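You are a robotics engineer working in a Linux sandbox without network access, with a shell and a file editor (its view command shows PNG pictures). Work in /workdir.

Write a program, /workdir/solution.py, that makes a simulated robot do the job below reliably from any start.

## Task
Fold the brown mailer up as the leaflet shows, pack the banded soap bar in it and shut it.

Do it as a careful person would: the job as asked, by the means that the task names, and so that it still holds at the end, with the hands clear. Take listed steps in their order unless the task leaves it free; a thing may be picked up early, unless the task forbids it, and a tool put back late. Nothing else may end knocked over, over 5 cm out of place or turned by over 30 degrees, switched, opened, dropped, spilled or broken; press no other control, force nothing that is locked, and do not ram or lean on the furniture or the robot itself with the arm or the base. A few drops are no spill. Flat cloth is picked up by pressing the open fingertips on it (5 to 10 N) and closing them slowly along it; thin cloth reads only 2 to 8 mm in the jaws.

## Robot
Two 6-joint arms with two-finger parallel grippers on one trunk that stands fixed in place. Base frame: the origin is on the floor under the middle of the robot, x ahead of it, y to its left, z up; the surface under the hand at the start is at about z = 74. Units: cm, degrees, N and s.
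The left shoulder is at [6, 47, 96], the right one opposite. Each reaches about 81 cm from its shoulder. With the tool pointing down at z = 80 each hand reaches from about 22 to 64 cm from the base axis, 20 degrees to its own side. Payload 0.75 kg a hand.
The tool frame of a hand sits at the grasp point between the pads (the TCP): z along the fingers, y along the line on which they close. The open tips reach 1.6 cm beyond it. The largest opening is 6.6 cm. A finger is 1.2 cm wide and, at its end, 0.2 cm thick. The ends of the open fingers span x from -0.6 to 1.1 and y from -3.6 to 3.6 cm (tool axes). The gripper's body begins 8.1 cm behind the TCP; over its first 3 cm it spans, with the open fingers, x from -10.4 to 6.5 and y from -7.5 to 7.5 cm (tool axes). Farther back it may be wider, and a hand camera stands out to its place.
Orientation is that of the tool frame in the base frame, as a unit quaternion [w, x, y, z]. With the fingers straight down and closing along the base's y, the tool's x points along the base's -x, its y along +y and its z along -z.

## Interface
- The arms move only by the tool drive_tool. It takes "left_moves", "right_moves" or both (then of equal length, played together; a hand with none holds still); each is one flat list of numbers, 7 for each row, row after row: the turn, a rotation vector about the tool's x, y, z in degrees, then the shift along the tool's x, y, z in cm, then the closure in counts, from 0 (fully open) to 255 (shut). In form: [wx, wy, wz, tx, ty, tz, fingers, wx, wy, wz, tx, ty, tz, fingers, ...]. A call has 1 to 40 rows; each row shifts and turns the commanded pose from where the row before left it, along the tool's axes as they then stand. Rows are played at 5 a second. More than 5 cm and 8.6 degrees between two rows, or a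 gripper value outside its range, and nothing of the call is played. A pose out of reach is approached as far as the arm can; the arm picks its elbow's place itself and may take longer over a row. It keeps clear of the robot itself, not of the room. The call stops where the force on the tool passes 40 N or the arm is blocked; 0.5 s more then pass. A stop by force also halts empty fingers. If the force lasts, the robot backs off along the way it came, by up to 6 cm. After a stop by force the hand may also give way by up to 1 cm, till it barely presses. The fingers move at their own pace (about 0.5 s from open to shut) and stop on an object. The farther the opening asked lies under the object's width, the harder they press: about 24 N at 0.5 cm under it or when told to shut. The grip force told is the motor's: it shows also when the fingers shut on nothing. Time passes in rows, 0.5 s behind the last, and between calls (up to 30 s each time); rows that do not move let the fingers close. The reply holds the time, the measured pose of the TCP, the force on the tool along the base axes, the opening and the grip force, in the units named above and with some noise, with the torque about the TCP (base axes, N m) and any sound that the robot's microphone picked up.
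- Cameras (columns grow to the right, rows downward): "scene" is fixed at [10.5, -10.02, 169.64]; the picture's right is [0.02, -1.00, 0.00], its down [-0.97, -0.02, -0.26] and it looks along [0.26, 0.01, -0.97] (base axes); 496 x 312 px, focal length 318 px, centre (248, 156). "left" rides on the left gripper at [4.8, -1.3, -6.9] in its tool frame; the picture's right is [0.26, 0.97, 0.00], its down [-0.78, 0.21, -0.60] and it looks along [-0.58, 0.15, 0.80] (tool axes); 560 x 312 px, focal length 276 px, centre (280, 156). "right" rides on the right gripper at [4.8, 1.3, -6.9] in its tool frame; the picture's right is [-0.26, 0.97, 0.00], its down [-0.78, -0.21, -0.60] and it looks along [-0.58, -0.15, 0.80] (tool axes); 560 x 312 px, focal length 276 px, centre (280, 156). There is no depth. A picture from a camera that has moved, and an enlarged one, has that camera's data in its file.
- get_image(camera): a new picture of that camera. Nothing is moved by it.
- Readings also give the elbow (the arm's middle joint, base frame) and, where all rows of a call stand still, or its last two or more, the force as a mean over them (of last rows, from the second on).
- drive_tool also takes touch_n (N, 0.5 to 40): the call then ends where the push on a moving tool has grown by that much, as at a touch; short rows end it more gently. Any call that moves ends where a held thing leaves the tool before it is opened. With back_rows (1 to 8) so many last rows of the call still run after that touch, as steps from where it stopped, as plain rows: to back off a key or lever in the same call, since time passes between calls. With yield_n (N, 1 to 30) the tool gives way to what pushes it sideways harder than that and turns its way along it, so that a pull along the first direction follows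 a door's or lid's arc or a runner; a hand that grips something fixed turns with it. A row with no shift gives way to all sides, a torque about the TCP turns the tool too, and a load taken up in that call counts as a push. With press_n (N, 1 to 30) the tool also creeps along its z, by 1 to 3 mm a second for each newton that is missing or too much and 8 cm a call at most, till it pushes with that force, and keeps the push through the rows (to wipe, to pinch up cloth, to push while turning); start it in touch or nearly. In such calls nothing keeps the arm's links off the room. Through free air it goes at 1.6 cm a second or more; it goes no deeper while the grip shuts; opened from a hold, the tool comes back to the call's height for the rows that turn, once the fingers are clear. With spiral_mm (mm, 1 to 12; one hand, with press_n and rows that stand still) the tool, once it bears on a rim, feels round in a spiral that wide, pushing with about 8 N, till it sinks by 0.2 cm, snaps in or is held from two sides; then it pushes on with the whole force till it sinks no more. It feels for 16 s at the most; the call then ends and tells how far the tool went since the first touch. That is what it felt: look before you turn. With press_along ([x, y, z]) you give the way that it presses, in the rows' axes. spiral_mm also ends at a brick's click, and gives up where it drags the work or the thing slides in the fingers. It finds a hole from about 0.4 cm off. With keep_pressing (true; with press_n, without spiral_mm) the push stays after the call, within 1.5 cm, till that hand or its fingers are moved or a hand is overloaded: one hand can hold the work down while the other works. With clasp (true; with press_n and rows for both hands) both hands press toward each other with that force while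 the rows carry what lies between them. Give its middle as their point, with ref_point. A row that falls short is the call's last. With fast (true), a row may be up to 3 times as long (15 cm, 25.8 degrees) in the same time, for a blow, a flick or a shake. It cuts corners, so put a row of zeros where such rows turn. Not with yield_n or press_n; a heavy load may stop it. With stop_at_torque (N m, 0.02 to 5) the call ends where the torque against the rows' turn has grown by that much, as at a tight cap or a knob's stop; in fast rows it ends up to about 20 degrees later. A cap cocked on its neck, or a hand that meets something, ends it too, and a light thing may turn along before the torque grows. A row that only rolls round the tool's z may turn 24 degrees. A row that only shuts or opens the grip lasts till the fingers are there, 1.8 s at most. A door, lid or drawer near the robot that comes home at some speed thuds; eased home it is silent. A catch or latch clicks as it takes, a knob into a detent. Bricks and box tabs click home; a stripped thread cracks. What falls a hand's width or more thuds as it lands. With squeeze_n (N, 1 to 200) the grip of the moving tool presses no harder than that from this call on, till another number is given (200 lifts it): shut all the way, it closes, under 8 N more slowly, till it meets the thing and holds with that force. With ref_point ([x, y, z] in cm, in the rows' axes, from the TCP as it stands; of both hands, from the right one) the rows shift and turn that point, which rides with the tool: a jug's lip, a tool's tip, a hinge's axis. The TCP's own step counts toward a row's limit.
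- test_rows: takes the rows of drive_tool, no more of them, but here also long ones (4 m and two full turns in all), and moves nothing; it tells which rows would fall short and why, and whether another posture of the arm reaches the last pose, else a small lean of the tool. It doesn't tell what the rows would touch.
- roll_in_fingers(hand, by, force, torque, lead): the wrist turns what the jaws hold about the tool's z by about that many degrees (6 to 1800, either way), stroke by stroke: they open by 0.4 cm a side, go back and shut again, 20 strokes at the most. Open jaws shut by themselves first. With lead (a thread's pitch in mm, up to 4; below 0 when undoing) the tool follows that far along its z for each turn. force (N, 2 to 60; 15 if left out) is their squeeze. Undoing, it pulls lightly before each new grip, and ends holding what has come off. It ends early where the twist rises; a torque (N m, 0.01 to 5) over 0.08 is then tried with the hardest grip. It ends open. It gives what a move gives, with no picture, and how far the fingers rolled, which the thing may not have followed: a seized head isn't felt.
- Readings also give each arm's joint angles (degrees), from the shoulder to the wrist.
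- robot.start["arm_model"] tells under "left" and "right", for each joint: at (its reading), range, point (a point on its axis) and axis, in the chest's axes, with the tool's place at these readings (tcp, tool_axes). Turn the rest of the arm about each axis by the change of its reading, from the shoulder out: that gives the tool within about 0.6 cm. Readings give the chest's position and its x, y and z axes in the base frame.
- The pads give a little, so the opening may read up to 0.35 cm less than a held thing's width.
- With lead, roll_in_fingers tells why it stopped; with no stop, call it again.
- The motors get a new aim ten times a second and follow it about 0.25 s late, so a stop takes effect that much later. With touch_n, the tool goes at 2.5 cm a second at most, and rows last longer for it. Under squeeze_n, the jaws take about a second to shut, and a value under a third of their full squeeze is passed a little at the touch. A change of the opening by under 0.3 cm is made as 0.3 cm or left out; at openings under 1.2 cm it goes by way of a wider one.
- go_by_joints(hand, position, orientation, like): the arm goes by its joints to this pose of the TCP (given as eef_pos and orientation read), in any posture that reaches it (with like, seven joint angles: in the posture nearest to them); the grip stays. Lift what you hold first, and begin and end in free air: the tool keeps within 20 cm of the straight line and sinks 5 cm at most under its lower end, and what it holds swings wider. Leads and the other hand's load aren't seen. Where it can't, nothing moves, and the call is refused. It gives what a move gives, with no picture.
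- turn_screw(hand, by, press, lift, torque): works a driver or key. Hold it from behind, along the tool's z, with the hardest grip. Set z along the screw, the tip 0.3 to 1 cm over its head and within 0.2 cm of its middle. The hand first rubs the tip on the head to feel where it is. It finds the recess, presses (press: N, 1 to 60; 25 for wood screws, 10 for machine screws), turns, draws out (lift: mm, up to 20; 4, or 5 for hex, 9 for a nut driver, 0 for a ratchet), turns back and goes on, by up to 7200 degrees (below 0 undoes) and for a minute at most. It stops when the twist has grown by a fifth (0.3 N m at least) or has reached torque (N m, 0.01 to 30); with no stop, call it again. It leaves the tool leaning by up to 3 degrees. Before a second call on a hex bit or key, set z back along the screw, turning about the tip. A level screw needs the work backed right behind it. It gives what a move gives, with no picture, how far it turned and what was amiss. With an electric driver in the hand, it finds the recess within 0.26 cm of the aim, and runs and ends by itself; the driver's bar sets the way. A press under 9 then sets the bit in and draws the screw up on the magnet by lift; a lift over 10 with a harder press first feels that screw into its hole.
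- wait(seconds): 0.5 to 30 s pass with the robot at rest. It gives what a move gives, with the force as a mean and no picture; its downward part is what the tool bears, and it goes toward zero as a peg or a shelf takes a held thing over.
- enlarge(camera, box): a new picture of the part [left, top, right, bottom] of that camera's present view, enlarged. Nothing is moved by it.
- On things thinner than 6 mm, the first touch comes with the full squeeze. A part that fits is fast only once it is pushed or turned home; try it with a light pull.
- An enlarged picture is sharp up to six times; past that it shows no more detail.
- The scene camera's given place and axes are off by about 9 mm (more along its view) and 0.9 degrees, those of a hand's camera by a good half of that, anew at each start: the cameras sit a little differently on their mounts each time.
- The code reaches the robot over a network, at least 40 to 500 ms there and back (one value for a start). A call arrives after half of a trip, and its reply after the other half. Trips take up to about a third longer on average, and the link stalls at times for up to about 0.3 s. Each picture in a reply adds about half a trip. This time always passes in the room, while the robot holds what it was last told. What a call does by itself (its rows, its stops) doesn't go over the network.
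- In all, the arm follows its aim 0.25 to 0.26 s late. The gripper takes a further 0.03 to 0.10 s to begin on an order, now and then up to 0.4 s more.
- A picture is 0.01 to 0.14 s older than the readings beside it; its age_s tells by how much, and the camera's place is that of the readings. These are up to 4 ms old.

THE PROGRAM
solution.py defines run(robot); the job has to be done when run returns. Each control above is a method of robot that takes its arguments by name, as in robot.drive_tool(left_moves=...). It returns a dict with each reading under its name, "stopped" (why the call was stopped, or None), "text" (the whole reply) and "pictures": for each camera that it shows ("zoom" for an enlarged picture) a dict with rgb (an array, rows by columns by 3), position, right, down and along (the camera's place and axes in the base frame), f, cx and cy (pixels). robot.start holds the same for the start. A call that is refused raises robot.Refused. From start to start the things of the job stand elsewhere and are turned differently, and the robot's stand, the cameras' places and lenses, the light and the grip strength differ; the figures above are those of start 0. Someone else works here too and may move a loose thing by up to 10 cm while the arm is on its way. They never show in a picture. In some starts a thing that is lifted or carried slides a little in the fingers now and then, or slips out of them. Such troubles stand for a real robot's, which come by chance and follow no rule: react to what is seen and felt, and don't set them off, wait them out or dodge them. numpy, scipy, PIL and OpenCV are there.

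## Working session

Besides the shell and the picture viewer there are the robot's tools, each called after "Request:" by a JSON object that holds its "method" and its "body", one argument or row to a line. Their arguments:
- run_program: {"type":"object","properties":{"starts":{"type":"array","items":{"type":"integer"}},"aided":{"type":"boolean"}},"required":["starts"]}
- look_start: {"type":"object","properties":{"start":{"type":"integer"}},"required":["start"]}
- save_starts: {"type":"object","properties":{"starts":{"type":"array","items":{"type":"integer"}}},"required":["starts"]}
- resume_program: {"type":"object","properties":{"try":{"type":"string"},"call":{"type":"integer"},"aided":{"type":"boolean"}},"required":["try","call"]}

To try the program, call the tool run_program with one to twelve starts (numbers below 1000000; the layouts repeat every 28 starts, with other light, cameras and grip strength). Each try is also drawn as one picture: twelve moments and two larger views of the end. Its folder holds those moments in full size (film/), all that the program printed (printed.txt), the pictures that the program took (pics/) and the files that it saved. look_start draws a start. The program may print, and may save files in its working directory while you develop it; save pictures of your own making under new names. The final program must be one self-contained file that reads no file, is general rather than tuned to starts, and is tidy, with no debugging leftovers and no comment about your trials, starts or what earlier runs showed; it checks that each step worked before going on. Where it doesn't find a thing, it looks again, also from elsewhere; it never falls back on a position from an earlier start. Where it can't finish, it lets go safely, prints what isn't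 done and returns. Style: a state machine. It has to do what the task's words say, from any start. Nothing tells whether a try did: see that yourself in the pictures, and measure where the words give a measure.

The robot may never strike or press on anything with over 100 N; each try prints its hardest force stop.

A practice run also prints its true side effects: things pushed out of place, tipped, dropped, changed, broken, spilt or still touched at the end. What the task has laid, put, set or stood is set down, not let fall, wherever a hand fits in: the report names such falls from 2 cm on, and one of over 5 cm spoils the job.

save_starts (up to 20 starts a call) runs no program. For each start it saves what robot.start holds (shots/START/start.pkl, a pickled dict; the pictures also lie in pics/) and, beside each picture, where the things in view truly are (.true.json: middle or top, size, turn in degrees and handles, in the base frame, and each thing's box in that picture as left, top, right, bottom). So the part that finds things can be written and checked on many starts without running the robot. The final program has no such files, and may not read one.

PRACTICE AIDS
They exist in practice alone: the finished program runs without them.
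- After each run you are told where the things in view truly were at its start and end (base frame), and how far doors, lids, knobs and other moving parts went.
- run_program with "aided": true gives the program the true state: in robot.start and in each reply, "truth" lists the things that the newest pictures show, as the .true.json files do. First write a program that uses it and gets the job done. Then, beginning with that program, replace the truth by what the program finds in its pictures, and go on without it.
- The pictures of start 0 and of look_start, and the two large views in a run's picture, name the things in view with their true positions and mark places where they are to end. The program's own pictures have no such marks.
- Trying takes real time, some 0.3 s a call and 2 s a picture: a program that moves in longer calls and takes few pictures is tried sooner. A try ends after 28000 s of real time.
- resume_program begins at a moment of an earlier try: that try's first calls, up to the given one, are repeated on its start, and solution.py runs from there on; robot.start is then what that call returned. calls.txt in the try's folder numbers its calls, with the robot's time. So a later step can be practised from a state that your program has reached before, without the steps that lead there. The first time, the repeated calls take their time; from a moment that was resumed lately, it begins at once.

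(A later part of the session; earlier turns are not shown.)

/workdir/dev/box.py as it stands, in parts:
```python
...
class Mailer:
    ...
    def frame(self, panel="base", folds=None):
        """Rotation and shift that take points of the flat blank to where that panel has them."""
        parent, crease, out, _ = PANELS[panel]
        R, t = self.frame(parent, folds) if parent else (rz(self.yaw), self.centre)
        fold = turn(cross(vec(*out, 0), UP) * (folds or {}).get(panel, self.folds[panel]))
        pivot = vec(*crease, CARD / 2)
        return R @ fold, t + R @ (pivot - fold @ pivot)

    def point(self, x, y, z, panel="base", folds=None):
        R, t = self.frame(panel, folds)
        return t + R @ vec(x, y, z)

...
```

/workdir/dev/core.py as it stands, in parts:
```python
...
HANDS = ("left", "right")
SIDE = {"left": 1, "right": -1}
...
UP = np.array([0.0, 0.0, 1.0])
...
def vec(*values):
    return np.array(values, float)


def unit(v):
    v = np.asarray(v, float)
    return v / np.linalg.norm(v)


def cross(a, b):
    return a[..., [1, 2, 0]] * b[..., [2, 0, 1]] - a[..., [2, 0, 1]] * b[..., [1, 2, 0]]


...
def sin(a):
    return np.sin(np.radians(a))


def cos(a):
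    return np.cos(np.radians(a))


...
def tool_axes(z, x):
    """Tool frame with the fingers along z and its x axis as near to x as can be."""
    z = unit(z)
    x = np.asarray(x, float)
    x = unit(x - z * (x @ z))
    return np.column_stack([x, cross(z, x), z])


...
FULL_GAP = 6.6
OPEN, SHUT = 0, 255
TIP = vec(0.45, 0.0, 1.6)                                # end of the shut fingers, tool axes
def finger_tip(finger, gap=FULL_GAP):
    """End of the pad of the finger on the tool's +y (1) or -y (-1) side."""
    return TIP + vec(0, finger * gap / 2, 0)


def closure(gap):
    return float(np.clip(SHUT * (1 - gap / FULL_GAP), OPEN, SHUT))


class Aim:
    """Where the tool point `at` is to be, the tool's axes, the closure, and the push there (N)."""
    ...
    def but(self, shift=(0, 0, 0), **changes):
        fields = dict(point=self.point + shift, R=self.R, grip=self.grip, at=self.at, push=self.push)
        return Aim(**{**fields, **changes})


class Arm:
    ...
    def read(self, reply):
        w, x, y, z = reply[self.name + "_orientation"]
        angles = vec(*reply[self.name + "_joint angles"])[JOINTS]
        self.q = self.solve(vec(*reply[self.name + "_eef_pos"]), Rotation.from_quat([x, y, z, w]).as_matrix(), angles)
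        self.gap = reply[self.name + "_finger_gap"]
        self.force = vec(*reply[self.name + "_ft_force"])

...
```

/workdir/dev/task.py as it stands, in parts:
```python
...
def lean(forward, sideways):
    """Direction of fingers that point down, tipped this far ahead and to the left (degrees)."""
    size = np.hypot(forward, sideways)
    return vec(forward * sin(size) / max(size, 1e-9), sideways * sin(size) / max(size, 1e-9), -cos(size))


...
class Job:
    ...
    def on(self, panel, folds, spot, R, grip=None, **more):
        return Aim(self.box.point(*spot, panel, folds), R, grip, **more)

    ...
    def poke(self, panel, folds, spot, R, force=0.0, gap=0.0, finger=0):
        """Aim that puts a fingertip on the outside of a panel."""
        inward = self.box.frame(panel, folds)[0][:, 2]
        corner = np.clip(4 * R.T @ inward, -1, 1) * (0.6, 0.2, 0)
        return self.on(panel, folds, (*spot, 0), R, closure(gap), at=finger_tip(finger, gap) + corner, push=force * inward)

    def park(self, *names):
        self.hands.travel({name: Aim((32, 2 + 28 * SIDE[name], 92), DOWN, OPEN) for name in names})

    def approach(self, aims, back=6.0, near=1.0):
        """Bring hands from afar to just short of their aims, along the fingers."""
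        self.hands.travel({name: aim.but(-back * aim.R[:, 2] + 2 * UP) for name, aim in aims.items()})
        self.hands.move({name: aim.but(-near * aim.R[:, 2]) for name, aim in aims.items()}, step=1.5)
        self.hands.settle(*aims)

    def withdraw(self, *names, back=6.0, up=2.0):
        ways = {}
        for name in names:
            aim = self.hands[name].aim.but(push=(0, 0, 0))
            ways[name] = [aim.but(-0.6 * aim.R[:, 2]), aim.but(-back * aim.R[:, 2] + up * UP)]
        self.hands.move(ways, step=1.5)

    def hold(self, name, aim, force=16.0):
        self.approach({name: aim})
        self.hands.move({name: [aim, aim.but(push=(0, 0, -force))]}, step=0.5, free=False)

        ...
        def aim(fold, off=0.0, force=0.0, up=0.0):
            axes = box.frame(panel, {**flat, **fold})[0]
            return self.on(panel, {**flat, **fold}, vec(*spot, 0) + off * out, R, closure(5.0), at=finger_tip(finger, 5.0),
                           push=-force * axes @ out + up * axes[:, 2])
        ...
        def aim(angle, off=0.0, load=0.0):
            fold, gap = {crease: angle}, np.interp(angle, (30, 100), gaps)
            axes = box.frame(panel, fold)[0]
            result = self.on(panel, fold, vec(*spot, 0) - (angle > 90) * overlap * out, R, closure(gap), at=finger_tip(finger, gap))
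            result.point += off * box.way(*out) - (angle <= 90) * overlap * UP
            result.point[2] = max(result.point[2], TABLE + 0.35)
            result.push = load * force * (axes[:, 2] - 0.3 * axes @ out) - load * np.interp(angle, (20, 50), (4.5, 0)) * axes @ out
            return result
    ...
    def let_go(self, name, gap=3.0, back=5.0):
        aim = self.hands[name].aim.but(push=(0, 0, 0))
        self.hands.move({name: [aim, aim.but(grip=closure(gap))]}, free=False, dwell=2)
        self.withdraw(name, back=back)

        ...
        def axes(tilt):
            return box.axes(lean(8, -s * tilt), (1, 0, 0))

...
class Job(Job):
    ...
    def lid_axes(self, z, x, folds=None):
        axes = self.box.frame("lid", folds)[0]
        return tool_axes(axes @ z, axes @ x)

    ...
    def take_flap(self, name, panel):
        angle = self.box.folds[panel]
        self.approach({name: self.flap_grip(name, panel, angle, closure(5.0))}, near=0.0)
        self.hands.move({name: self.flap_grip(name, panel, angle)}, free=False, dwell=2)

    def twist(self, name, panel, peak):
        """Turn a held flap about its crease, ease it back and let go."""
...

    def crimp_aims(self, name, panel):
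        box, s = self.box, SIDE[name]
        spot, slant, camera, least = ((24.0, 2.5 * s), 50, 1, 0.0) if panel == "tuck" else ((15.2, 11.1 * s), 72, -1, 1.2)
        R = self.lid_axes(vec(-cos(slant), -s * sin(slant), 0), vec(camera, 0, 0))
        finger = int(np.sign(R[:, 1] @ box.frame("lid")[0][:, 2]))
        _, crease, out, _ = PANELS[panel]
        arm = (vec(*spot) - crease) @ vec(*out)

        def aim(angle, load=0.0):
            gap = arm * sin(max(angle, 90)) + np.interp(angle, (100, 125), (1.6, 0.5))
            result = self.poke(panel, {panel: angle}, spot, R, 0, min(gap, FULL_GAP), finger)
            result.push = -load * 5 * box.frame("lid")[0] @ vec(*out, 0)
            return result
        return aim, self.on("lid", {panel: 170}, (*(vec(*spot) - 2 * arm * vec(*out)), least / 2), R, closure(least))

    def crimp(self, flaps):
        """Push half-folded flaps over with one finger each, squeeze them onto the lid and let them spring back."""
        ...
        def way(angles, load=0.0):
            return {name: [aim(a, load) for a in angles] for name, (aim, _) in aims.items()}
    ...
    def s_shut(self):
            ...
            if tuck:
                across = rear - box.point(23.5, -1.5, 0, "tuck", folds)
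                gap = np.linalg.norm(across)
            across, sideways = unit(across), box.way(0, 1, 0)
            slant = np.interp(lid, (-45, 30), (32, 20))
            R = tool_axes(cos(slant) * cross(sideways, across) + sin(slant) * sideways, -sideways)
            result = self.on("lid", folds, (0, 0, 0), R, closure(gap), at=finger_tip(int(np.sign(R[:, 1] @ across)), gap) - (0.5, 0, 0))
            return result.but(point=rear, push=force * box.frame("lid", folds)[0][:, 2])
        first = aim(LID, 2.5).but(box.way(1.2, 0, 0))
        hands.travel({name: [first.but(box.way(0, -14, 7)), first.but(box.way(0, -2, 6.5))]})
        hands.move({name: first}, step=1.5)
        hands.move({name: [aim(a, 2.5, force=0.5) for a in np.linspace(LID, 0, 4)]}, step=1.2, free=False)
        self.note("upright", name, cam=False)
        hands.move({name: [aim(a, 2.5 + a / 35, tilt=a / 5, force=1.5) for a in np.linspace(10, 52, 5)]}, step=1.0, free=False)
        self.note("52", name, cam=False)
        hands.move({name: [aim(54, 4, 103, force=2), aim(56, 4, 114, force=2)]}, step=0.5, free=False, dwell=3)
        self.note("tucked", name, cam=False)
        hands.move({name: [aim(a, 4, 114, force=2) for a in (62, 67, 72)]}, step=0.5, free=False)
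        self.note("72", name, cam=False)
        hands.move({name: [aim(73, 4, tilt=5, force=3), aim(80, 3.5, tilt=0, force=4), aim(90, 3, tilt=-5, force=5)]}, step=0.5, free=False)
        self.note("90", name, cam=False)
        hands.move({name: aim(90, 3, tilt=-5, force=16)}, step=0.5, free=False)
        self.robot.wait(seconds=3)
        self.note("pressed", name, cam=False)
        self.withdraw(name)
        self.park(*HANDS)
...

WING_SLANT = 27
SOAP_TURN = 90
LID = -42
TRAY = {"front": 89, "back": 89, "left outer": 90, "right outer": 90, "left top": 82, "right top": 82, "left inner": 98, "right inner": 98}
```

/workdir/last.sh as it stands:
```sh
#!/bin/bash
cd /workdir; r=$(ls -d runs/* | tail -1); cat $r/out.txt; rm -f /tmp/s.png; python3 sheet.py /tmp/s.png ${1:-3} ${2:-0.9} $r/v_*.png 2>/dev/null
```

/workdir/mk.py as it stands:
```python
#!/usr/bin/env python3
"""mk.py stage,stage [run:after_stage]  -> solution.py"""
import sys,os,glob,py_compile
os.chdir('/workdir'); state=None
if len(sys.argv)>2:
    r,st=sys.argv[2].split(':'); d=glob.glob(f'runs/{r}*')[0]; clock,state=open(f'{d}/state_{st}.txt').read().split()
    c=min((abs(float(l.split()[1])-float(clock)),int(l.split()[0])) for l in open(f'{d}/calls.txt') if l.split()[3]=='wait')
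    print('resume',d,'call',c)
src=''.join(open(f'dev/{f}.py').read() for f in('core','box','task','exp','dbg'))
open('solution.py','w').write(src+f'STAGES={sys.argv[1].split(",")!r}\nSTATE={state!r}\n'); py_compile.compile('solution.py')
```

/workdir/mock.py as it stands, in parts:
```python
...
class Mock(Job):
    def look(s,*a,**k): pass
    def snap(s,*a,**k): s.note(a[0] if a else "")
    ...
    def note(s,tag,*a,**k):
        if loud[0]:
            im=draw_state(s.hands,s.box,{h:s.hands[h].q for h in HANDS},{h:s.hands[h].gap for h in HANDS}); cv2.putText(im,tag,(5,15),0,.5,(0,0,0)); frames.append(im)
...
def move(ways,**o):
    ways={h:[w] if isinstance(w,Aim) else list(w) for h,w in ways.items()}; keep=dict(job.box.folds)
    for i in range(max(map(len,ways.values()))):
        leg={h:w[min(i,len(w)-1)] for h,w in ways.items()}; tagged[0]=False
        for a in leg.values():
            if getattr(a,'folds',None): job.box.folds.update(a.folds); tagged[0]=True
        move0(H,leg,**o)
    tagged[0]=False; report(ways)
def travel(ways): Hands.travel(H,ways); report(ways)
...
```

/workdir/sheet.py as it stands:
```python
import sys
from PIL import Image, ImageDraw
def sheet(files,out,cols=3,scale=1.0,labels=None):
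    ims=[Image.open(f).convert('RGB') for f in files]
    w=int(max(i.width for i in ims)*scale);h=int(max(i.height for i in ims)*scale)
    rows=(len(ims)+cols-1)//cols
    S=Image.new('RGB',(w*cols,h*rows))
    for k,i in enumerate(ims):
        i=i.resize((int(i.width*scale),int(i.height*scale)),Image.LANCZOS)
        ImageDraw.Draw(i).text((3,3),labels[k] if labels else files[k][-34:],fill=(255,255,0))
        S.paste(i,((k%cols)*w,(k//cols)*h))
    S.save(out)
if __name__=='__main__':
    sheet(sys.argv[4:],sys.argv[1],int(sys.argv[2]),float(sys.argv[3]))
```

View /tmp/s.png

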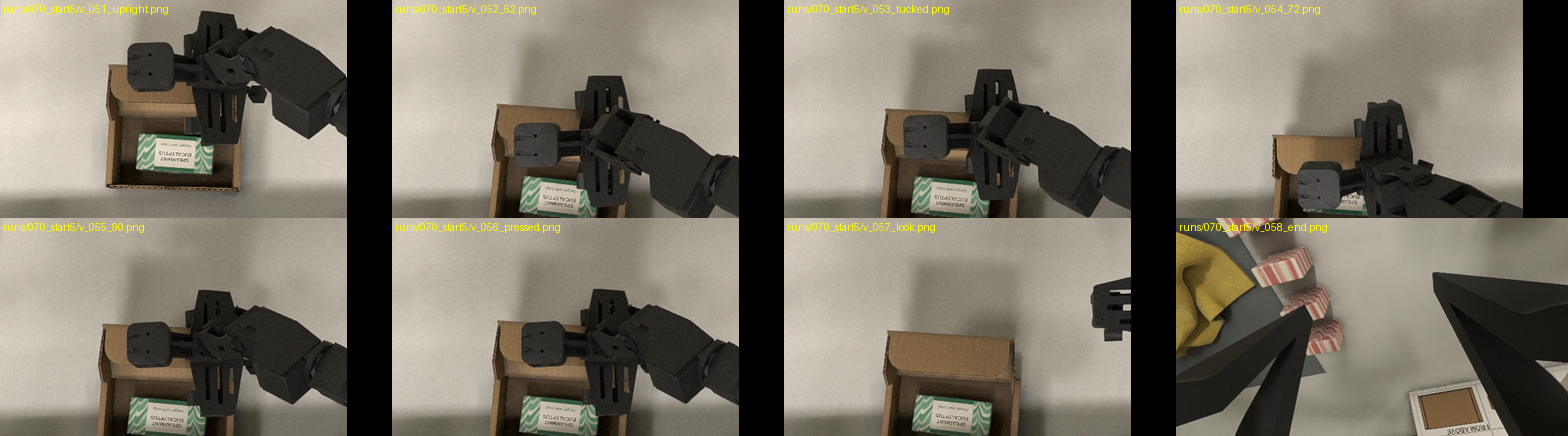

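```bash
cd /workdir; python3 - <<'E'
s=open('/workdir/dev/task.py').read()
s=s.replace('''        first = aim(LID, 2.5).but(box.way(1.2, 0, 0))
''','''        self.hold("left", Aim(box.point(-3.0, 8.3, 5.9), box.axes(lean(0, -65), (0, 0, -1)), SHUT, at=TIP + (0.6, 0, 0)), 14)
        first = aim(LID, 2.5).but(box.way(1.2, 0, 0))
''')
s=s.replace('''np.linspace(10, 52, 5)]}, step=1.0, free=False)
        self.note("52", name, cam=False)
        hands.move({name: [aim(54, 4, 103, force=2), aim(56, 4, 114, force=2)]}, step=0.5, free=False, dwell=3)
''','''np.linspace(10, 48, 5)]}, step=1.0, free=False)
        self.note("48", name, cam=False)
        hands.move({name: [aim(49, 4, 103, force=2), aim(51, 4, 112, force=2)]}, step=0.5, free=False, dwell=3)
        self.withdraw("left")
''').replace("for a in (62, 67, 72)]","for a in (56, 62, 67, 72)]")
open('/workdir/dev/task.py','w').write(s)
E
./mock.py drag,front,back,press,earsl,earsr,sidel,sider,open,soap,tuck,twist,wings,shut shut; ./mk.py shut 069:wings
```

```text
shut
  hold:62<s_shut:565 l  l.finger-1/left top=0.0 l.finger+1/left top=0.0 l.finger-1/left inner=0.1 l.finger+1/left inner=0.1
  withdraw:58<s_shut:574 l  l.finger+1/left top=0.2 l.finger-1/left top=0.2
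rows 2051
resume runs/069_start5 call (0.0, 387)
```

Request:
{"method": "resume_program", "body": {
  "try": "runs/069_start5",
  "call": 387,
  "aided": true
}}

```text
start 5: the program ran to its end; ended at 954 s after 28 calls; force stops 0; side effects: none; picture: runs/071_start5/film.png
truly, at the start (base frame, cm): brown mailer middle [32.4, -4.2, 74.1], turned -85.0 degrees; banded soap bar middle [46.8, -27.5, 75.5], turned 14.0 degrees; brown mailer inside top [32.8, -4.1, 74.3], turned -85.0 degrees; brown mailer left outer wall middle [31.4, 7.4, 74.1], turned to -0.0 degrees (shut 90.0, open 0.0); brown mailer left wall top middle [31.1, 10.5, 74.1], turned to -0.0 degrees (shut 90.0, open 0.0); brown mailer left back ear middle [39.2, 7.2, 74.1], turned to 0.0 degrees (shut 90.0, open 0.0); brown mailer left inner wall middle [30.8, 13.5, 74.1], turned to -0.0 degrees (shut 90.0, open 0.0); brown mailer left front ear middle [23.7, 5.9, 74.1], turned to -0.0 degrees (shut 90.0, open 0.0); guest soap middle [44.8, -37.0, 76.7], turned -93.0 degrees; brown mailer back wall middle [40.3, -3.5, 74.1], turned to -0.0 degrees (shut 90.0, open 0.0); guest soap middle [38.8, -37.0, 76.7], turned -88.0 degrees; brown mailer left lid wing middle [47.2, 6.8, 74.1], turned to 0.0 degrees (shut 90.0, open 0.0); brown mailer front wall middle [24.5, -4.8, 74.1], turned to 0.0 degrees (shut 90.0, open 0.0); guest soap middle [32.8, -37.0, 76.7], turned -92.0 degrees; brown mailer lid middle [48.0, -2.8, 74.1], turned to -0.0 degrees (shut 90.0, open 0.0); brown mailer right inner wall middle [33.9, -21.8, 74.1], turned to -0.0 degrees (shut 90.0, open 0.0)
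truly, at the end (base frame, cm): brown mailer middle [32.0, -3.7, 74.1], turned -94.0 degrees; brown mailer right lid wing middle [31.2, -11.4, 80.8], turned to 88.9 degrees (shut 90.0, open 0.0); brown mailer right wall top middle [31.4, -12.2, 79.7], turned to 81.0 degrees (shut 90.0, open 0.0); guest soap middle [32.8, -37.0, 76.7], turned -92.0 degrees; guest soap middle [26.8, -37.0, 76.7], turned -87.0 degrees; guest soap middle [38.8, -37.0, 76.7], turned -88.0 degrees; brown mailer right outer wall middle [31.4, -12.6, 76.9], turned to 89.6 degrees (shut 90.0, open 0.0); brown mailer right inner wall middle [31.4, -11.8, 77.1], turned to 98.1 degrees (shut 90.0, open 0.0); guest soap middle [44.8, -37.0, 76.7], turned -93.0 degrees; brown mailer lid middle [32.8, -3.8, 82.4], turned to 55.5 degrees (shut 90.0, open 0.0); brown mailer tuck flap middle [27.8, -3.4, 82.9], turned to 101.0 degrees (shut 90.0, open 0.0); brown mailer back wall middle [37.1, -4.1, 76.9], turned to 91.1 degrees (shut 90.0, open 0.0); brown mailer front wall middle [26.8, -3.4, 76.9], turned to 89.4 degrees (shut 90.0, open 0.0); brown mailer left wall top middle [32.6, 4.8, 79.7], turned to 85.7 degrees (shut 90.0, open 0.0); brown mailer left lid wing middle [32.2, 4.0, 80.8], turned to 89.8 degrees (shut 90.0, open 0.0); brown mailer left outer wall middle [32.6, 5.1, 76.9], turned to 89.5 degrees (shut 90.0, open 0.0)
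truly, parts that move: brown mailer left outer wall turns from 90 (shut) to 0 (open) degrees: -0 at the start, -0 to 90.4 on the way, 89.5 at the end; brown mailer left wall top turns from 90 (shut) to 0 (open) degrees: -0 at the start, -0 to 85.7 on the way, 85.7 at the end; brown mailer left back ear turns from 90 (shut) to 0 (open) degrees: 0 at the start, 0 to 0 on the way, 0 at the end; brown mailer left inner wall turns from 90 (shut) to 0 (open) degrees: -0 at the start, -0 to 99.7 on the way, 93.5 at the end; brown mailer left front ear turns from 90 (shut) to 0 (open) degrees: -0 at the start, -0 to -0 on the way, -0 at the end; brown mailer back wall turns from 90 (shut) to 0 (open) degrees: -0 at the start, -0 to 91.4 on the way, 91.1 at the end; brown mailer left lid wing turns from 90 (shut) to 0 (open) degrees: 0 at the start, 0 to 89.8 on the way, 89.8 at the end; brown mailer front wall turns from 90 (shut) to 0 (open) degrees: 0 at the start, 0 to 89.6 on the way, 89.4 at the end
```

```bash
cd /workdir; ./last.sh 4 0.7
```

```text
   upright r miss [ 0.29 -0.09 -0.19] F [ 9.  7. -1.] gap 6.41
[51] upright M [33.3 -3.2] 0.0 (0, 74.1) back=91 front=90 Lw=90 lid=-4 Rw=87 tuck=101
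   48 r miss [-0.02  0.1   0.18] F [5. 7. 2.] gap 6.41
[52] 48 M [33.3 -3.2] 0.0 (0, 74.1) back=91 front=90 Lw=90 lid=46 Rw=88 tuck=101
   tucked r miss [-0.39  0.17  0.  ] F [ 0. -0.  1.] gap 4.03
[53] tucked M [33.1 -3.3] -1.0 (0, 74.1) back=91 front=90 Lw=90 lid=50 Rw=88 tuck=117
   72 r miss [-0.26  0.27  0.02] F [-0.  1.  3.] gap 4.03
[54] 72 M [33.1 -3.3] -1.0 (0, 74.1) back=91 front=90 Lw=90 lid=71 Rw=88 tuck=119
   90 r miss [ 0.15 -0.16 -0.04] F [-2. -3.  2.] gap 6.61
[55] 90 M [32.  -3.7] -4.0 (0, 74.1) back=91 front=89 Lw=90 lid=91 Rw=89 tuck=100
   pressed r miss [ 0.14 -0.18 -0.08] F [-2. -1. 11.] gap 6.58
[56] pressed M [32.  -3.7] -4.0 (0, 74.1) back=91 front=89 Lw=90 lid=92 Rw=89 tuck=100
[57] look M [32.  -3.7] -4.0 (0, 74.1) back=91 front=89 lid=56 Rw=89 tuck=101
[58] end M [32.  -3.7] -4.0 (0, 74.1) back=91 front=89 Lw=90 lid=56 Rw=89 tuck=101
```

View /tmp/s.png

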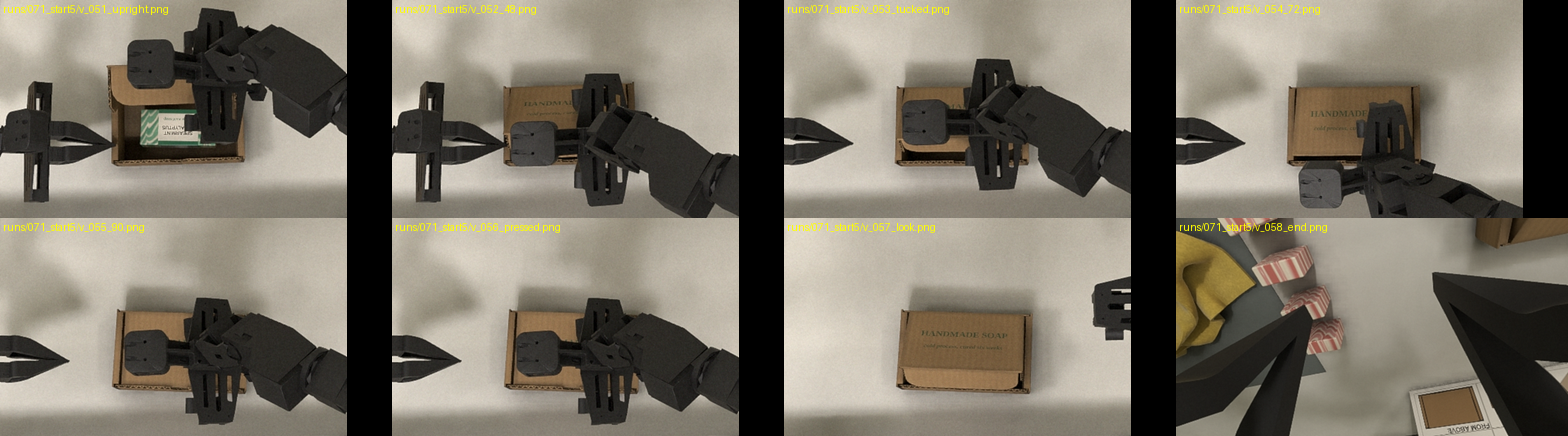

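```bash
cd /workdir; python3 - <<'E'
s=open('/workdir/dev/task.py').read()
a=s.index('    def crimp_aims'); b=s.index('WING_SLANT = 27')
s=s[:a]+'''    def crimp(self, name):
        """Push a half-folded wing over with one finger, squeeze it onto the lid and let it spring back."""
        box, hands, s, panel = self.box, self.hands, SIDE[name], f"{name} wing"
        R = self.lid_axes(vec(-sin(18), -s * cos(18), 0), vec(-1, 0, 0))
        lid, arm, least = box.frame("lid")[0], 3.4, 1.15
        finger = int(np.sign(R[:, 1] @ lid[:, 2]))

        def aim(angle, force=0.0):
            gap = arm * sin(max(angle, 90)) + np.interp(angle, (100, 125), (1.6, 0.5))
            return self.poke(panel, {panel: angle}, (15.2, s * (7.72 + arm)), R, 0, gap, finger).but(push=-force * s * lid[:, 1])
        begin = box.folds[panel]
        self.approach({name: aim(begin - 25)}, back=2.5, near=0.0)
        hands.move({name: [aim(a, 4) for a in np.linspace(begin, 130, 7)]}, step=0.8, free=False)
        self.note("poked", name, cam=False)
        squeeze = self.on("lid", {panel: 165}, (15.2, s * (7.72 - arm), least / 2), R, closure(least))
        hands.move({name: [aim(150, 2), squeeze]}, step=0.8, free=False)
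        self.robot.wait(seconds=3)
        self.note("crimped", name, cam=False)
        hands.move({name: [aim(a) for a in np.linspace(150, 85, 5)]}, step=1.2, free=False)
        box.folds[panel] = 91
        self.withdraw(name, back=4)

    def s_flaps(self):
        box, hands = self.box, self.hands
        box.folds.update(TRAY, lid=LID)
        self.take_flap("left", "left wing")
        self.take_flap("right", "tuck")
        self.twist("right", "tuck", 120)
        self.let_go("right", back=5)
        hands.travel({"right": Aim(box.point(6, -22, 16), hands["right"].aim.R)})
        self.take_flap("right", "right wing")
        for name in HANDS:
            self.twist(name, f"{name} wing", 100)
        self.let_go("right", back=5)
        self.crimp("right")
        self.snap("free", take=False)
        hands.travel({"right": Aim(box.point(4, -15, 17), hands["right"].aim.R)})
        self.take_flap("right", "right wing")
        self.let_go("left", back=5)
        self.crimp("left")
        self.let_go("right", back=7)
        self.park(*HANDS)
        self.look()

    def s_shut(self):
        box, hands, name = self.box, self.hands, "right"
        box.folds.update({**TRAY, "lid": LID, "tuck": 66, "left wing": 90, "right wing": 90})
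        side = 1.5

        def aim(lid, back, tuck=None, front=3.6, tilt=0.0, force=0.0, drive=0.0):
            folds = {"lid": lid, "tuck": tuck or (66 if lid < 50 else 180 - lid)}
            rear = box.point(20.7 - back * (lid > 0), side, 0, "lid", folds) - back * (lid <= 0) * UP
            across, gap = box.way(cos(tilt), 0, sin(tilt)), FULL_GAP
            if tuck:
                across = rear - box.point(20.6 + front, side, 0, "tuck", folds)
                gap = np.linalg.norm(across)
            across, sideways = unit(across), box.way(0, 1, 0)
            slant = np.interp(lid, (-45, 30), (36, 24))
            R = tool_axes(cos(slant) * cross(sideways, across) + sin(slant) * sideways, -sideways)
            result = self.on("lid", folds, (0, 0, 0), R, closure(gap), at=finger_tip(int(np.sign(R[:, 1] @ across)), gap) - (0.5, 0, 0))
            return result.but(point=rear, push=force * box.frame("lid", folds)[0][:, 2] + box.way(drive, 0, 0))
        R = box.axes(lean(0, -57), (-1, 0, 0))
        self.hold("left", Aim(box.point(-3.6, 8.3, 5.9), R, SHUT, at=TIP + (0, 0.2 * np.sign(-R[2, 1]), 0)), 18)
        first = aim(LID, 2.5, tilt=-12).but(box.way(1.2, 0, 0))
        hands.travel({name: [first.but(box.way(0, -16, 7)), first.but(box.way(0, -3, 7))]})
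        hands.move({name: first}, step=1.5)
        hands.move({name: [aim(a, 2.5, tilt=-12, force=0.5) for a in np.linspace(LID, 0, 4)]}, step=1.2, free=False)
        self.note("upright", name, cam=False)
        hands.move({name: [aim(a, 2.5 + a / 40, tilt=-22, force=1.5) for a in np.linspace(10, 40, 4)]}, step=1.0, free=False)
        self.note("40", name, cam=False)
        hands.move({name: [aim(a, 3.5, t, force=2, drive=(t - 66) / 12) for a, t in np.linspace((42, 66), (53, 114), 6)]}, step=0.5, free=False, dwell=2)
        self.note("tucked", name, cam=False)
        hands.move({name: [aim(a, 3.5, 114, f, force=2, drive=4) for a, f in ((58, 3.6), (63, 3.1), (68, 2.5), (72, 2.0))]}, step=0.5, free=False)
        self.note("72", name, cam=False)
        hands.move({name: aim(74, 3.5, tilt=0, force=3)}, step=0.5, free=False)
        self.withdraw("left")
        self.note("74", name, cam=False)
        hands.move({name: [aim(80, 3.5, tilt=0, force=4), aim(90, 3.5, tilt=-5, force=5)]}, step=0.5, free=False)
        hands.move({name: aim(90, 3.5, tilt=-5, force=16)}, step=0.5, free=False)
        self.robot.wait(seconds=3)
        self.note("pressed", name, cam=False)
        self.withdraw(name)
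        self.park(*HANDS)
        self.look()
        self.robot.wait(seconds=20)
        self.snap("end", full=True)


'''+s[b:]
open('/workdir/dev/task.py','w').write(s)
E
./mock.py drag,front,back,press,earsl,earsr,sidel,sider,open,soap,flaps,shut flaps; ./mk.py flaps,shut 068:soap
```

```text
flaps
  approach:50<crimp:502 r  r.rail/soap=0.5
  crimp:503<s_flaps:525 r  r.finger-1/lid=0.1 r.rail/soap=0.8
  crimp:509<s_flaps:525 r  r.finger-1/lid=0.0
  crimp:503<s_flaps:530 l  l.finger+1/lid=0.1
  crimp:509<s_flaps:530 l  l.finger+1/lid=0.0
shut
  hold:62<s_shut:553 l  l.finger+1/left top=0.0 l.finger+1/left inner=0.1 l.finger-1/left top=0.2
  s_shut:556 r  r.cam/tuck=0.0 r.rail/tuck=0.0 r.cam/right wing=0.7 r.motor/tuck=1.1
  s_shut:557 r  r.rail/tuck=0.0 r.cam/tuck=0.0 r.cam/right wing=0.3 r.motor/tuck=0.9
  s_shut:559 r  r.rail/tuck=0.4
  withdraw:58<s_shut:566 l  l.finger+1/left top=0.1
rows 2069
resume runs/068_start5 call (0.0, 317)
```

```bash
cd /workdir; sed -i 's/slant = np.interp(lid, (-45, 30), (36, 24))/slant = np.interp(lid, (-45, 30), (19, 22))/; s/first.but(box.way(0, -16, 7)), first.but(box.way(0, -3, 7))/first.but(box.way(0, -18, 7)), first.but(box.way(0, -4, 6))/; s/aim(LID, 2.5, tilt=-12)/aim(LID, 1.5, tilt=-5)/; s/aim(a, 2.5, tilt=-12, force=0.5) for a in np.linspace(LID, 0, 4)/aim(a, 2.5 + a \/ 42, tilt=-12 - a \/ 6, force=0.5) for a in np.linspace(LID, 0, 4)/' dev/task.py; ./mock.py drag,front,back,press,earsl,earsr,sidel,sider,open,soap,flaps,shut shut; ./mk.py flaps,shut 068:soap
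```

```text
shut
  hold:62<s_shut:553 l  l.finger+1/left top=0.0 l.finger+1/left inner=0.1 l.finger-1/left top=0.2
  s_shut:556 r  r.cam/tuck=0.3
  s_shut:557 r  r.cam/tuck=0.6
  s_shut:559 r  r.rail/tuck=0.7
  withdraw:58<s_shut:566 l  l.finger+1/left top=0.1
rows 2065
resume runs/068_start5 call (0.0, 317)
```

Request:
{"method": "resume_program", "body": {
  "try": "runs/068_start5",
  "call": 317,
  "aided": true
}}

```text
start 5: the program crashed; ended at 931 s after 97 calls; force stops 0; side effects: order box lid is still touched; order box flap is still touched; picture: runs/072_start5/film.png
truly, at the start (base frame, cm): brown mailer middle [32.4, -4.2, 74.1], turned -85.0 degrees; banded soap bar middle [46.8, -27.5, 75.5], turned 14.0 degrees; brown mailer inside top [32.8, -4.1, 74.3], turned -85.0 degrees; brown mailer left outer wall middle [31.4, 7.4, 74.1], turned to -0.0 degrees (shut 90.0, open 0.0); brown mailer left wall top middle [31.1, 10.5, 74.1], turned to -0.0 degrees (shut 90.0, open 0.0); brown mailer left back ear middle [39.2, 7.2, 74.1], turned to 0.0 degrees (shut 90.0, open 0.0); brown mailer left inner wall middle [30.8, 13.5, 74.1], turned to -0.0 degrees (shut 90.0, open 0.0); brown mailer left front ear middle [23.7, 5.9, 74.1], turned to -0.0 degrees (shut 90.0, open 0.0); guest soap middle [44.8, -37.0, 76.7], turned -93.0 degrees; brown mailer back wall middle [40.3, -3.5, 74.1], turned to -0.0 degrees (shut 90.0, open 0.0); guest soap middle [38.8, -37.0, 76.7], turned -88.0 degrees; brown mailer left lid wing middle [47.2, 6.8, 74.1], turned to 0.0 degrees (shut 90.0, open 0.0); brown mailer front wall middle [24.5, -4.8, 74.1], turned to 0.0 degrees (shut 90.0, open 0.0); guest soap middle [32.8, -37.0, 76.7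], turned -92.0 degrees; brown mailer lid middle [48.0, -2.8, 74.1], turned to -0.0 degrees (shut 90.0, open 0.0); brown mailer right inner wall middle [33.9, -21.8, 74.1], turned to -0.0 degrees (shut 90.0, open 0.0)
truly, at the end (base frame, cm): brown mailer middle [32.4, -1.7, 74.1], turned -94.0 degrees; banded soap bar middle [31.9, -1.8, 75.8], turned 85.0 degrees; brown mailer lid middle [34.9, -1.9, 84.0], turned to 28.8 degrees (shut 90.0, open 0.0); brown mailer tuck flap middle [32.1, -1.7, 85.9], turned to 142.8 degrees (shut 90.0, open 0.0); brown mailer left wall top middle [33.1, 6.8, 79.6], turned to 94.8 degrees (shut 90.0, open 0.0); brown mailer left front ear middle [30.1, 7.0, 76.8], turned to 89.4 degrees (shut 90.0, open 0.0); brown mailer left lid wing middle [33.8, 6.2, 83.0], turned to 82.5 degrees (shut 90.0, open 0.0); brown mailer left outer wall middle [33.1, 7.1, 76.9], turned to 89.5 degrees (shut 90.0, open 0.0); brown mailer left inner wall middle [33.0, 6.4, 76.9], turned to 84.5 degrees (shut 90.0, open 0.0); brown mailer back wall middle [37.5, -2.1, 76.9], turned to 91.4 degrees (shut 90.0, open 0.0); brown mailer right lid wing middle [32.6, -9.4, 83.0], turned to 90.8 degrees (shut 90.0, open 0.0); brown mailer front wall middle [27.3, -1.3, 76.9], turned to 89.6 degrees (shut 90.0, open 0.0); brown mailer right wall top middle [31.8, -10.2, 79.7], turned to 81.0 degrees (shut 90.0, open 0.0); brown mailer right inner wall middle [31.8, -9.8, 77.1], turned to 98.1 degrees (shut 90.0, open 0.0); brown mailer right outer wall middle [31.7, -10.5, 76.9], turned to 89.6 degrees (shut 90.0, open 0.0); guest soap middle [32.8, -37.0, 76.7], turned -92.0 degrees
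truly, parts that move: brown mailer left outer wall turns from 90 (shut) to 0 (open) degrees: -0 at the start, -0 to 89.6 on the way, 89.5 at the end; brown mailer left wall top turns from 90 (shut) to 0 (open) degrees: -0 at the start, -0 to 94.8 on the way, 94.8 at the end; brown mailer left back ear turns from 90 (shut) to 0 (open) degrees: 0 at the start, 0 to 0 on the way, 0 at the end; brown mailer left inner wall turns from 90 (shut) to 0 (open) degrees: -0 at the start, -0 to 99.7 on the way, 84.5 at the end; brown mailer left front ear turns from 90 (shut) to 0 (open) degrees: -0 at the start, -0 to 89.4 on the way, 89.4 at the end; brown mailer back wall turns from 90 (shut) to 0 (open) degrees: -0 at the start, -0 to 91.4 on the way, 91.4 at the end; brown mailer left lid wing turns from 90 (shut) to 0 (open) degrees: 0 at the start, 0 to 162.3 on the way, 82.5 at the end; brown mailer front wall turns from 90 (shut) to 0 (open) degrees: 0 at the start, 0 to 89.8 on the way, 89.6 at the end
Traceback (most recent call last):
  File "solution.py", line 1087, in run
    getattr(job,'s_'+name)(); job.save(name)
    ~~~~~~~~~~~~~~~~~~~~~~^^
  File "solution.py", line 977, in s_shut
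    hands.move({name: [aim(a, 3.5, 114, f, force=2, drive=4) for a, f in ((58, 3.6), (63, 3.1), (68, 2.5), (72, 2.0))]}, step=0.5, free=False)
    ~~~~~~~~~~^^^^^^^^^^^^^^^^^^^^^^^^^^^^^^^^^^^^^^^^^^^^^^^^^^^^^^^^^^^^^^^^^^^^^^^^^^^^^^^^^^^^^^^^^^^^^^^^^^^^^^^^^^^^^^^^^^^^^^^^^^^^^^^^
  File "solution.py", line 322, in move
    self._follow(*self._trace(ways, step), free, dwell, **options)
    ~~~~~~~~~~~~^^^^^^^^^^^^^^^^^^^^^^^^^^^^^^^^^^^^^^^^^^^^^^^^^^
  File "solution.py", line 310, in _follow
    self._play(commands, **options)
    ~~~~~~~~~~^^^^^^^^^^^^^^^^^^^^^
  File "solution.py", line 289, in _play
    raise Slipped("what was held has left the fingers")
<run_path>.Slipped: what was held has left the fingers
```

```bash
cd /workdir; ./last.sh 5 0.6
```

```text
   twisted r miss [-0.09 -0.32  0.04] F [ 3.  2. -5.] gap 0.2
[40] twisted M [32.4 -1.6] 1.0 (0, 74.2) back=90 front=90 lid=-42 tuck=118
   twisted l miss [ 0.06 -0.06  0.12] F [-2.  3. -3.] gap 0.2
[41] twisted M [32.6 -1.5] 1.0 (1, 74.2) back=90 front=90 Lw=99 lid=-44 tuck=66
   twisted r miss [ 0.14 -0.1   0.16] F [-4. -7.  0.] gap 0.2
[42] twisted M [32.7 -1.4] 0.0 (0, 74.2) back=90 front=90 Lw=55 lid=-44 Rw=99 tuck=66
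   poked r miss [0.09 0.18 0.13] F [-6. -5.  0.] gap 3.08
[43] poked M [32.8 -1.1] 0.0 (1, 74.3) back=90 front=90 Lw=56 lid=-44 Rw=126 tuck=66
   crimped r miss [ 0.34 -0.62 -0.31] F [-5. -4. -2.] gap 1.06
[44] crimped M [33.2 -1.2] 1.0 (1, 74.3) back=90 front=90 Lw=56 lid=-45 Rw=165 tuck=66
[45] free M [33.3 -1.4] 3.0 (1, 74.2) back=90 front=90 Lw=53 lid=-45 Rw=90 tuck=66
   poked l miss [ 0.17 -0.19  0.31] F [-4.  5. -0.] gap 3.11
[46] poked M [33.4 -1.9] 4.0 (3, 74.5) back=90 front=90 Lw=122 lid=-44 Rw=96 tuck=66
   crimped l miss [ 0.38  0.33 -0.11] F [ 2.  2. -2.] gap 1.15
[47] crimped M [33.8 -2. ] 3.0 (2, 74.5) back=90 front=90 Lw=162 lid=-44 Rw=95 tuck=66
[48] look M [33.6 -1.4] 1.0 (0, 74.1) Lw=82 lid=-43 Rw=91 tuck=66
   upright r miss [ 0.51 -0.18 -0.27] F [11. 10.  1.] gap 6.61
[49] upright M [33.4 -1.3] 0.0 (0, 74.2) back=91 front=90 Lw=82 lid=-8 Rw=91 tuck=66
   40 r miss [1.78 0.22 1.79] F [ 9.  6. 10.] gap 6.61
[50] 40 M [33.4 -1.3] 0.0 (0, 74.1) back=91 front=90 Lw=82 lid=16 Rw=91 tuck=62
   tucked r miss [1.76 0.21 2.32] F [ 5.  7. 14.] gap 4.59
[51] tucked M [33.4 -1.3] 0.0 (0, 74.1) back=91 front=90 Lw=82 lid=22 Rw=91 tuck=111
   !! 930.9 {'stopped': 'stopped in row 9 (right hand): the held thing left the tool; the commanded pose is now the measured one', 'stopped in row 9 (right hand)': 'the held thing left the tool; the commanded pose is now the measured one'} ['stopped in row 9 (right hand): the held thing left the tool; the commanded pose is now the measured one']
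```

View /tmp/s.png

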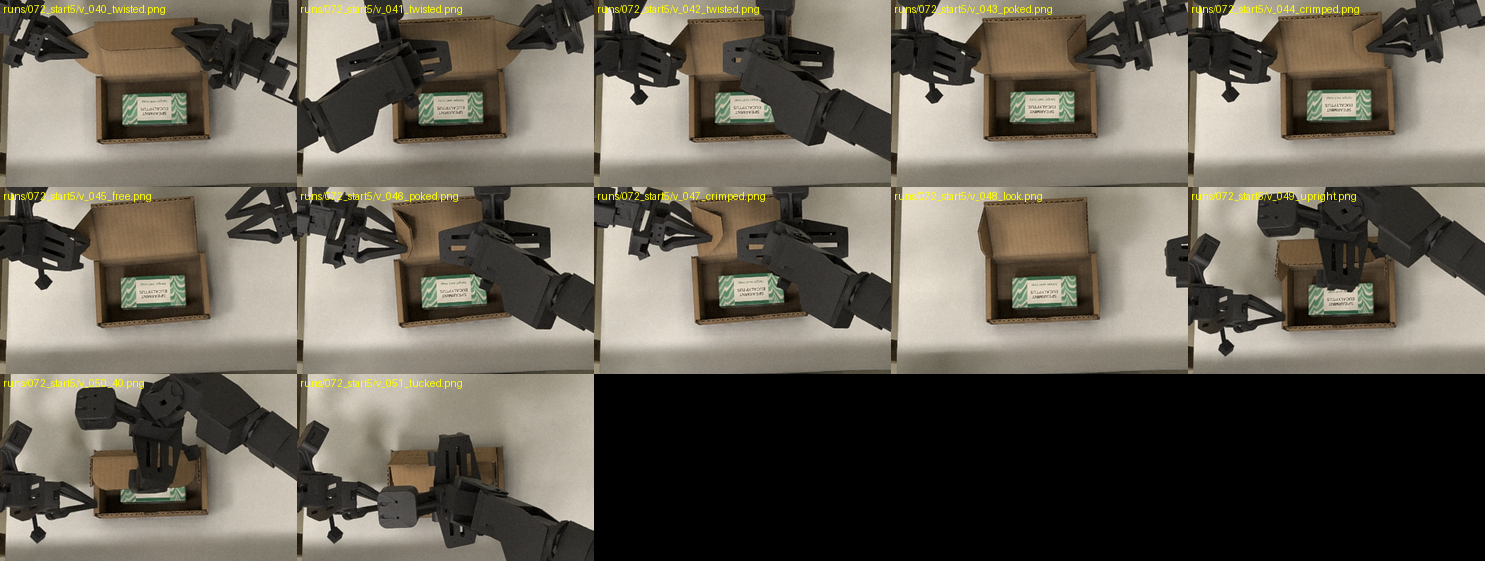

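```bash
cd /workdir; python3 - <<'E'
s=open('/workdir/dev/task.py').read()
s=s.replace("lid, arm, least = box.frame(\"lid\")[0], 3.4, 1.15","lid, arm, least = box.frame(\"lid\")[0], 3.1, 1.1").replace("np.interp(angle, (100, 125), (1.6, 0.5))","np.interp(angle, (95, 115), (1.5, 0.5))")
s=s.replace('''        squeeze = self.on("lid", {panel: 165}, (15.2, s * (7.72 - arm), least / 2), R, closure(least))
        hands.move({name: [aim(150, 2), squeeze]}, step=0.8, free=False)''','''
        def jaws(gap, angle):
            return self.on("lid", {panel: angle}, (15.2, s * (7.72 - arm), gap / 2), R, closure(gap))
        hands.move({name: [aim(150, 2), jaws(least, 165)]}, step=0.8, free=False)''')
s=s.replace('''        hands.move({name: [aim(a) for a in np.linspace(150, 85, 5)]}, step=1.2, free=False)
        box.folds[panel] = 91
        self.withdraw(name, back=4)
''','''        hands.move({name: [jaws(4.5, 115), jaws(FULL_GAP, 95).but(-0.5 * lid[:, 2])]}, step=0.5, free=False)
        box.folds[panel] = 94
        self.withdraw(name, back=7, up=0)
''')
s=s.replace('''            self.twist(name, f"{name} wing", 100)
''','''            self.twist(name, f"{name} wing", 100)

    def s_crimps(self):
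        box, hands = self.box, self.hands
''').replace("at=TIP + (0, 0.2 * np.sign(-R[2, 1]), 0)), 18)","at=TIP + (0, 0.2 * np.sign(-R[2, 1]), 0)), 16)")
open('/workdir/dev/task.py','w').write(s)
E
./mock.py drag,front,back,press,earsl,earsr,sidel,sider,open,soap,flaps,crimps crimps; ./mk.py flaps,crimps,shut 068:soap
```

```text
crimps
  approach:50<crimp:502 r  r.rail/soap=0.6
  crimp:503<s_crimps:530 r  r.finger-1/lid=0.1 r.rail/soap=0.8
  crimp:508<s_crimps:530 r  r.finger-1/right wing=0.1
  crimp:511<s_crimps:530 r  r.finger+1/right wing=0.1 r.finger-1/right wing=0.2
  crimp:503<s_crimps:535 l  l.finger+1/lid=0.1
  crimp:508<s_crimps:535 l  l.finger+1/left wing=0.1
  crimp:511<s_crimps:535 l  l.finger-1/left wing=0.1 l.finger+1/left wing=0.2
rows 1936
resume runs/068_start5 call (0.0, 317)
```

Request:
{"method": "resume_program", "body": {
  "try": "runs/068_start5",
  "call": 317,
  "aided": true
}}

```text
start 5: the program crashed; ended at 915 s after 85 calls; force stops 0; side effects: order box lid is still touched; order box flap is still touched; order box left roll is still touched; picture: runs/073_start5/film.png
truly, at the start (base frame, cm): brown mailer middle [32.4, -4.2, 74.1], turned -85.0 degrees; banded soap bar middle [46.8, -27.5, 75.5], turned 14.0 degrees; brown mailer inside top [32.8, -4.1, 74.3], turned -85.0 degrees; brown mailer left outer wall middle [31.4, 7.4, 74.1], turned to -0.0 degrees (shut 90.0, open 0.0); brown mailer left wall top middle [31.1, 10.5, 74.1], turned to -0.0 degrees (shut 90.0, open 0.0); brown mailer left back ear middle [39.2, 7.2, 74.1], turned to 0.0 degrees (shut 90.0, open 0.0); brown mailer left inner wall middle [30.8, 13.5, 74.1], turned to -0.0 degrees (shut 90.0, open 0.0); brown mailer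 left front ear middle [23.7, 5.9, 74.1], turned to -0.0 degrees (shut 90.0, open 0.0); guest soap middle [44.8, -37.0, 76.7], turned -93.0 degrees; brown mailer back wall middle [40.3, -3.5, 74.1], turned to -0.0 degrees (shut 90.0, open 0.0); guest soap middle [38.8, -37.0, 76.7], turned -88.0 degrees; brown mailer left lid wing middle [47.2, 6.8, 74.1], turned to 0.0 degrees (shut 90.0, open 0.0); brown mailer front wall middle [24.5, -4.8, 74.1], turned to 0.0 degrees (shut 90.0, open 0.0); guest soap middle [32.8, -37.0, 76.7], turned -92.0 degrees; brown mailer lid middle [48.0, -2.8, 74.1], turned to -0.0 degrees (shut 90.0, open 0.0); brown mailer right inner wall middle [33.9, -21.8, 74.1], turned to -0.0 degrees (shut 90.0, open 0.0)
truly, at the end (base frame, cm): brown mailer middle [31.8, -2.0, 74.1], turned -93.0 degrees; banded soap bar middle [31.5, -2.1, 75.8], turned 87.0 degrees; brown mailer lid middle [34.3, -2.1, 83.9], turned to 29.7 degrees (shut 90.0, open 0.0); brown mailer tuck flap middle [31.4, -2.0, 85.8], turned to 142.7 degrees (shut 90.0, open 0.0); brown mailer left wall top middle [32.3, 6.5, 79.6], turned to 92.0 degrees (shut 90.0, open 0.0); brown mailer left front ear middle [29.4, 6.7, 76.8], turned to 89.4 degrees (shut 90.0, open 0.0); brown mailer left lid wing middle [33.0, 5.5, 82.9], turned to 92.9 degrees (shut 90.0, open 0.0); brown mailer left outer wall middle [32.3, 6.8, 76.9], turned to 89.5 degrees (shut 90.0, open 0.0); brown mailer left inner wall middle [32.3, 6.1, 77.0], turned to 87.2 degrees (shut 90.0, open 0.0); brown mailer back wall middle [36.9, -2.3, 76.9], turned to 91.4 degrees (shut 90.0, open 0.0); brown mailer right lid wing middle [32.1, -9.6, 82.9], turned to 94.3 degrees (shut 90.0, open 0.0); brown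 mailer front wall middle [26.7, -1.7, 76.9], turned to 89.6 degrees (shut 90.0, open 0.0); brown mailer right wall top middle [31.4, -10.5, 79.7], turned to 81.0 degrees (shut 90.0, open 0.0); brown mailer right inner wall middle [31.4, -10.1, 77.1], turned to 98.1 degrees (shut 90.0, open 0.0); brown mailer right outer wall middle [31.3, -10.8, 76.9], turned to 89.6 degrees (shut 90.0, open 0.0); guest soap middle [32.8, -37.0, 76.7], turned -92.0 degrees
truly, parts that move: brown mailer left outer wall turns from 90 (shut) to 0 (open) degrees: -0 at the start, -0 to 89.6 on the way, 89.5 at the end; brown mailer left wall top turns from 90 (shut) to 0 (open) degrees: -0 at the start, -0 to 92 on the way, 92 at the end; brown mailer left back ear turns from 90 (shut) to 0 (open) degrees: 0 at the start, 0 to 0 on the way, 0 at the end; brown mailer left inner wall turns from 90 (shut) to 0 (open) degrees: -0 at the start, -0 to 99.7 on the way, 87.2 at the end; brown mailer left front ear turns from 90 (shut) to 0 (open) degrees: -0 at the start, -0 to 89.4 on the way, 89.4 at the end; brown mailer back wall turns from 90 (shut) to 0 (open) degrees: -0 at the start, -0 to 91.4 on the way, 91.4 at the end; brown mailer left lid wing turns from 90 (shut) to 0 (open) degrees: 0 at the start, 0 to 160.3 on the way, 92.9 at the end; brown mailer front wall turns from 90 (shut) to 0 (open) degrees: 0 at the start, 0 to 89.6 on the way, 89.6 at the end
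Traceback (most recent call last):
  File "solution.py", line 1092, in run
    getattr(job,'s_'+name)(); job.save(name)
    ~~~~~~~~~~~~~~~~~~~~~~^^
  File "solution.py", line 982, in s_shut
    hands.move({name: [aim(a, 3.5, 114, f, force=2, drive=4) for a, f in ((58, 3.6), (63, 3.1), (68, 2.5), (72, 2.0))]}, step=0.5, free=False)
    ~~~~~~~~~~^^^^^^^^^^^^^^^^^^^^^^^^^^^^^^^^^^^^^^^^^^^^^^^^^^^^^^^^^^^^^^^^^^^^^^^^^^^^^^^^^^^^^^^^^^^^^^^^^^^^^^^^^^^^^^^^^^^^^^^^^^^^^^^^
  File "solution.py", line 322, in move
    self._follow(*self._trace(ways, step), free, dwell, **options)
    ~~~~~~~~~~~~^^^^^^^^^^^^^^^^^^^^^^^^^^^^^^^^^^^^^^^^^^^^^^^^^^
  File "solution.py", line 310, in _follow
    self._play(commands, **options)
    ~~~~~~~~~~^^^^^^^^^^^^^^^^^^^^^
  File "solution.py", line 289, in _play
    raise Slipped("what was held has left the fingers")
<run_path>.Slipped: what was held has left the fingers
```

```bash
cd /workdir; ./last.sh 5 0.6 | tail -n +7
```

```text
   poked r miss [0.14 0.29 0.03] F [-3. -4. -0.] gap 2.91
[43] poked M [32.9 -1.4] 1.0 (1, 74.3) back=90 front=90 Lw=56 lid=-44 Rw=129 tuck=67
   crimped r miss [ 0.23 -0.42 -0.25] F [-8. -5. -0.] gap 1.09
[44] crimped M [33.3 -1.3] 1.0 (2, 74.4) back=90 front=90 Lw=56 lid=-44 Rw=162 tuck=67
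[45] free M [33.3 -1.4] 2.0 (0, 74.2) back=90 front=90 Lw=54 lid=-44 Rw=94 tuck=67
   poked l miss [ 0.17 -0.2   0.14] F [-2.  4. -1.] gap 2.88
[46] poked M [33.3 -2. ] 3.0 (1, 74.4) back=90 front=90 Lw=123 lid=-44 Rw=98 tuck=67
   crimped l miss [ 0.3   0.49 -0.21] F [-4.  6.  1.] gap 1.4
[47] crimped M [33.6 -2.1] 3.0 (2, 74.4) back=90 front=90 Lw=160 lid=-44 Rw=98 tuck=67
[48] look M [33.4 -1.6] 1.0 (0, 74.1) Lw=93 lid=-43 Rw=94 tuck=67
   upright r miss [ 0.26 -0.11 -0.18] F [11. 13.  0.] gap 6.61
[49] upright M [33.3 -1.6] 1.0 (0, 74.2) back=91 front=90 Lw=93 lid=-6 Rw=94 tuck=67
   40 r miss [1.67 0.02 1.9 ] F [14. 11. 13.] gap 6.61
[50] 40 M [33.3 -1.6] 1.0 (0, 74.1) back=91 front=90 Lw=93 lid=17 Rw=94 tuck=63
   tucked r miss [1.84 0.01 2.18] F [ 2.  2. 12.] gap 4.51
[51] tucked M [33.3 -1.6] 1.0 (0, 74.1) back=91 front=90 Lw=93 lid=23 Rw=94 tuck=115
   !! 915.1 {'stopped': 'stopped in row 9 (right hand): the held thing left the tool; the commanded pose is now the measured one', 'stopped in row 9 (right hand)': 'the held thing left the tool; the commanded pose is now the measured one'} ['stopped in row 9 (right hand): the held thing left the tool; the commanded pose is now the measured one']
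```

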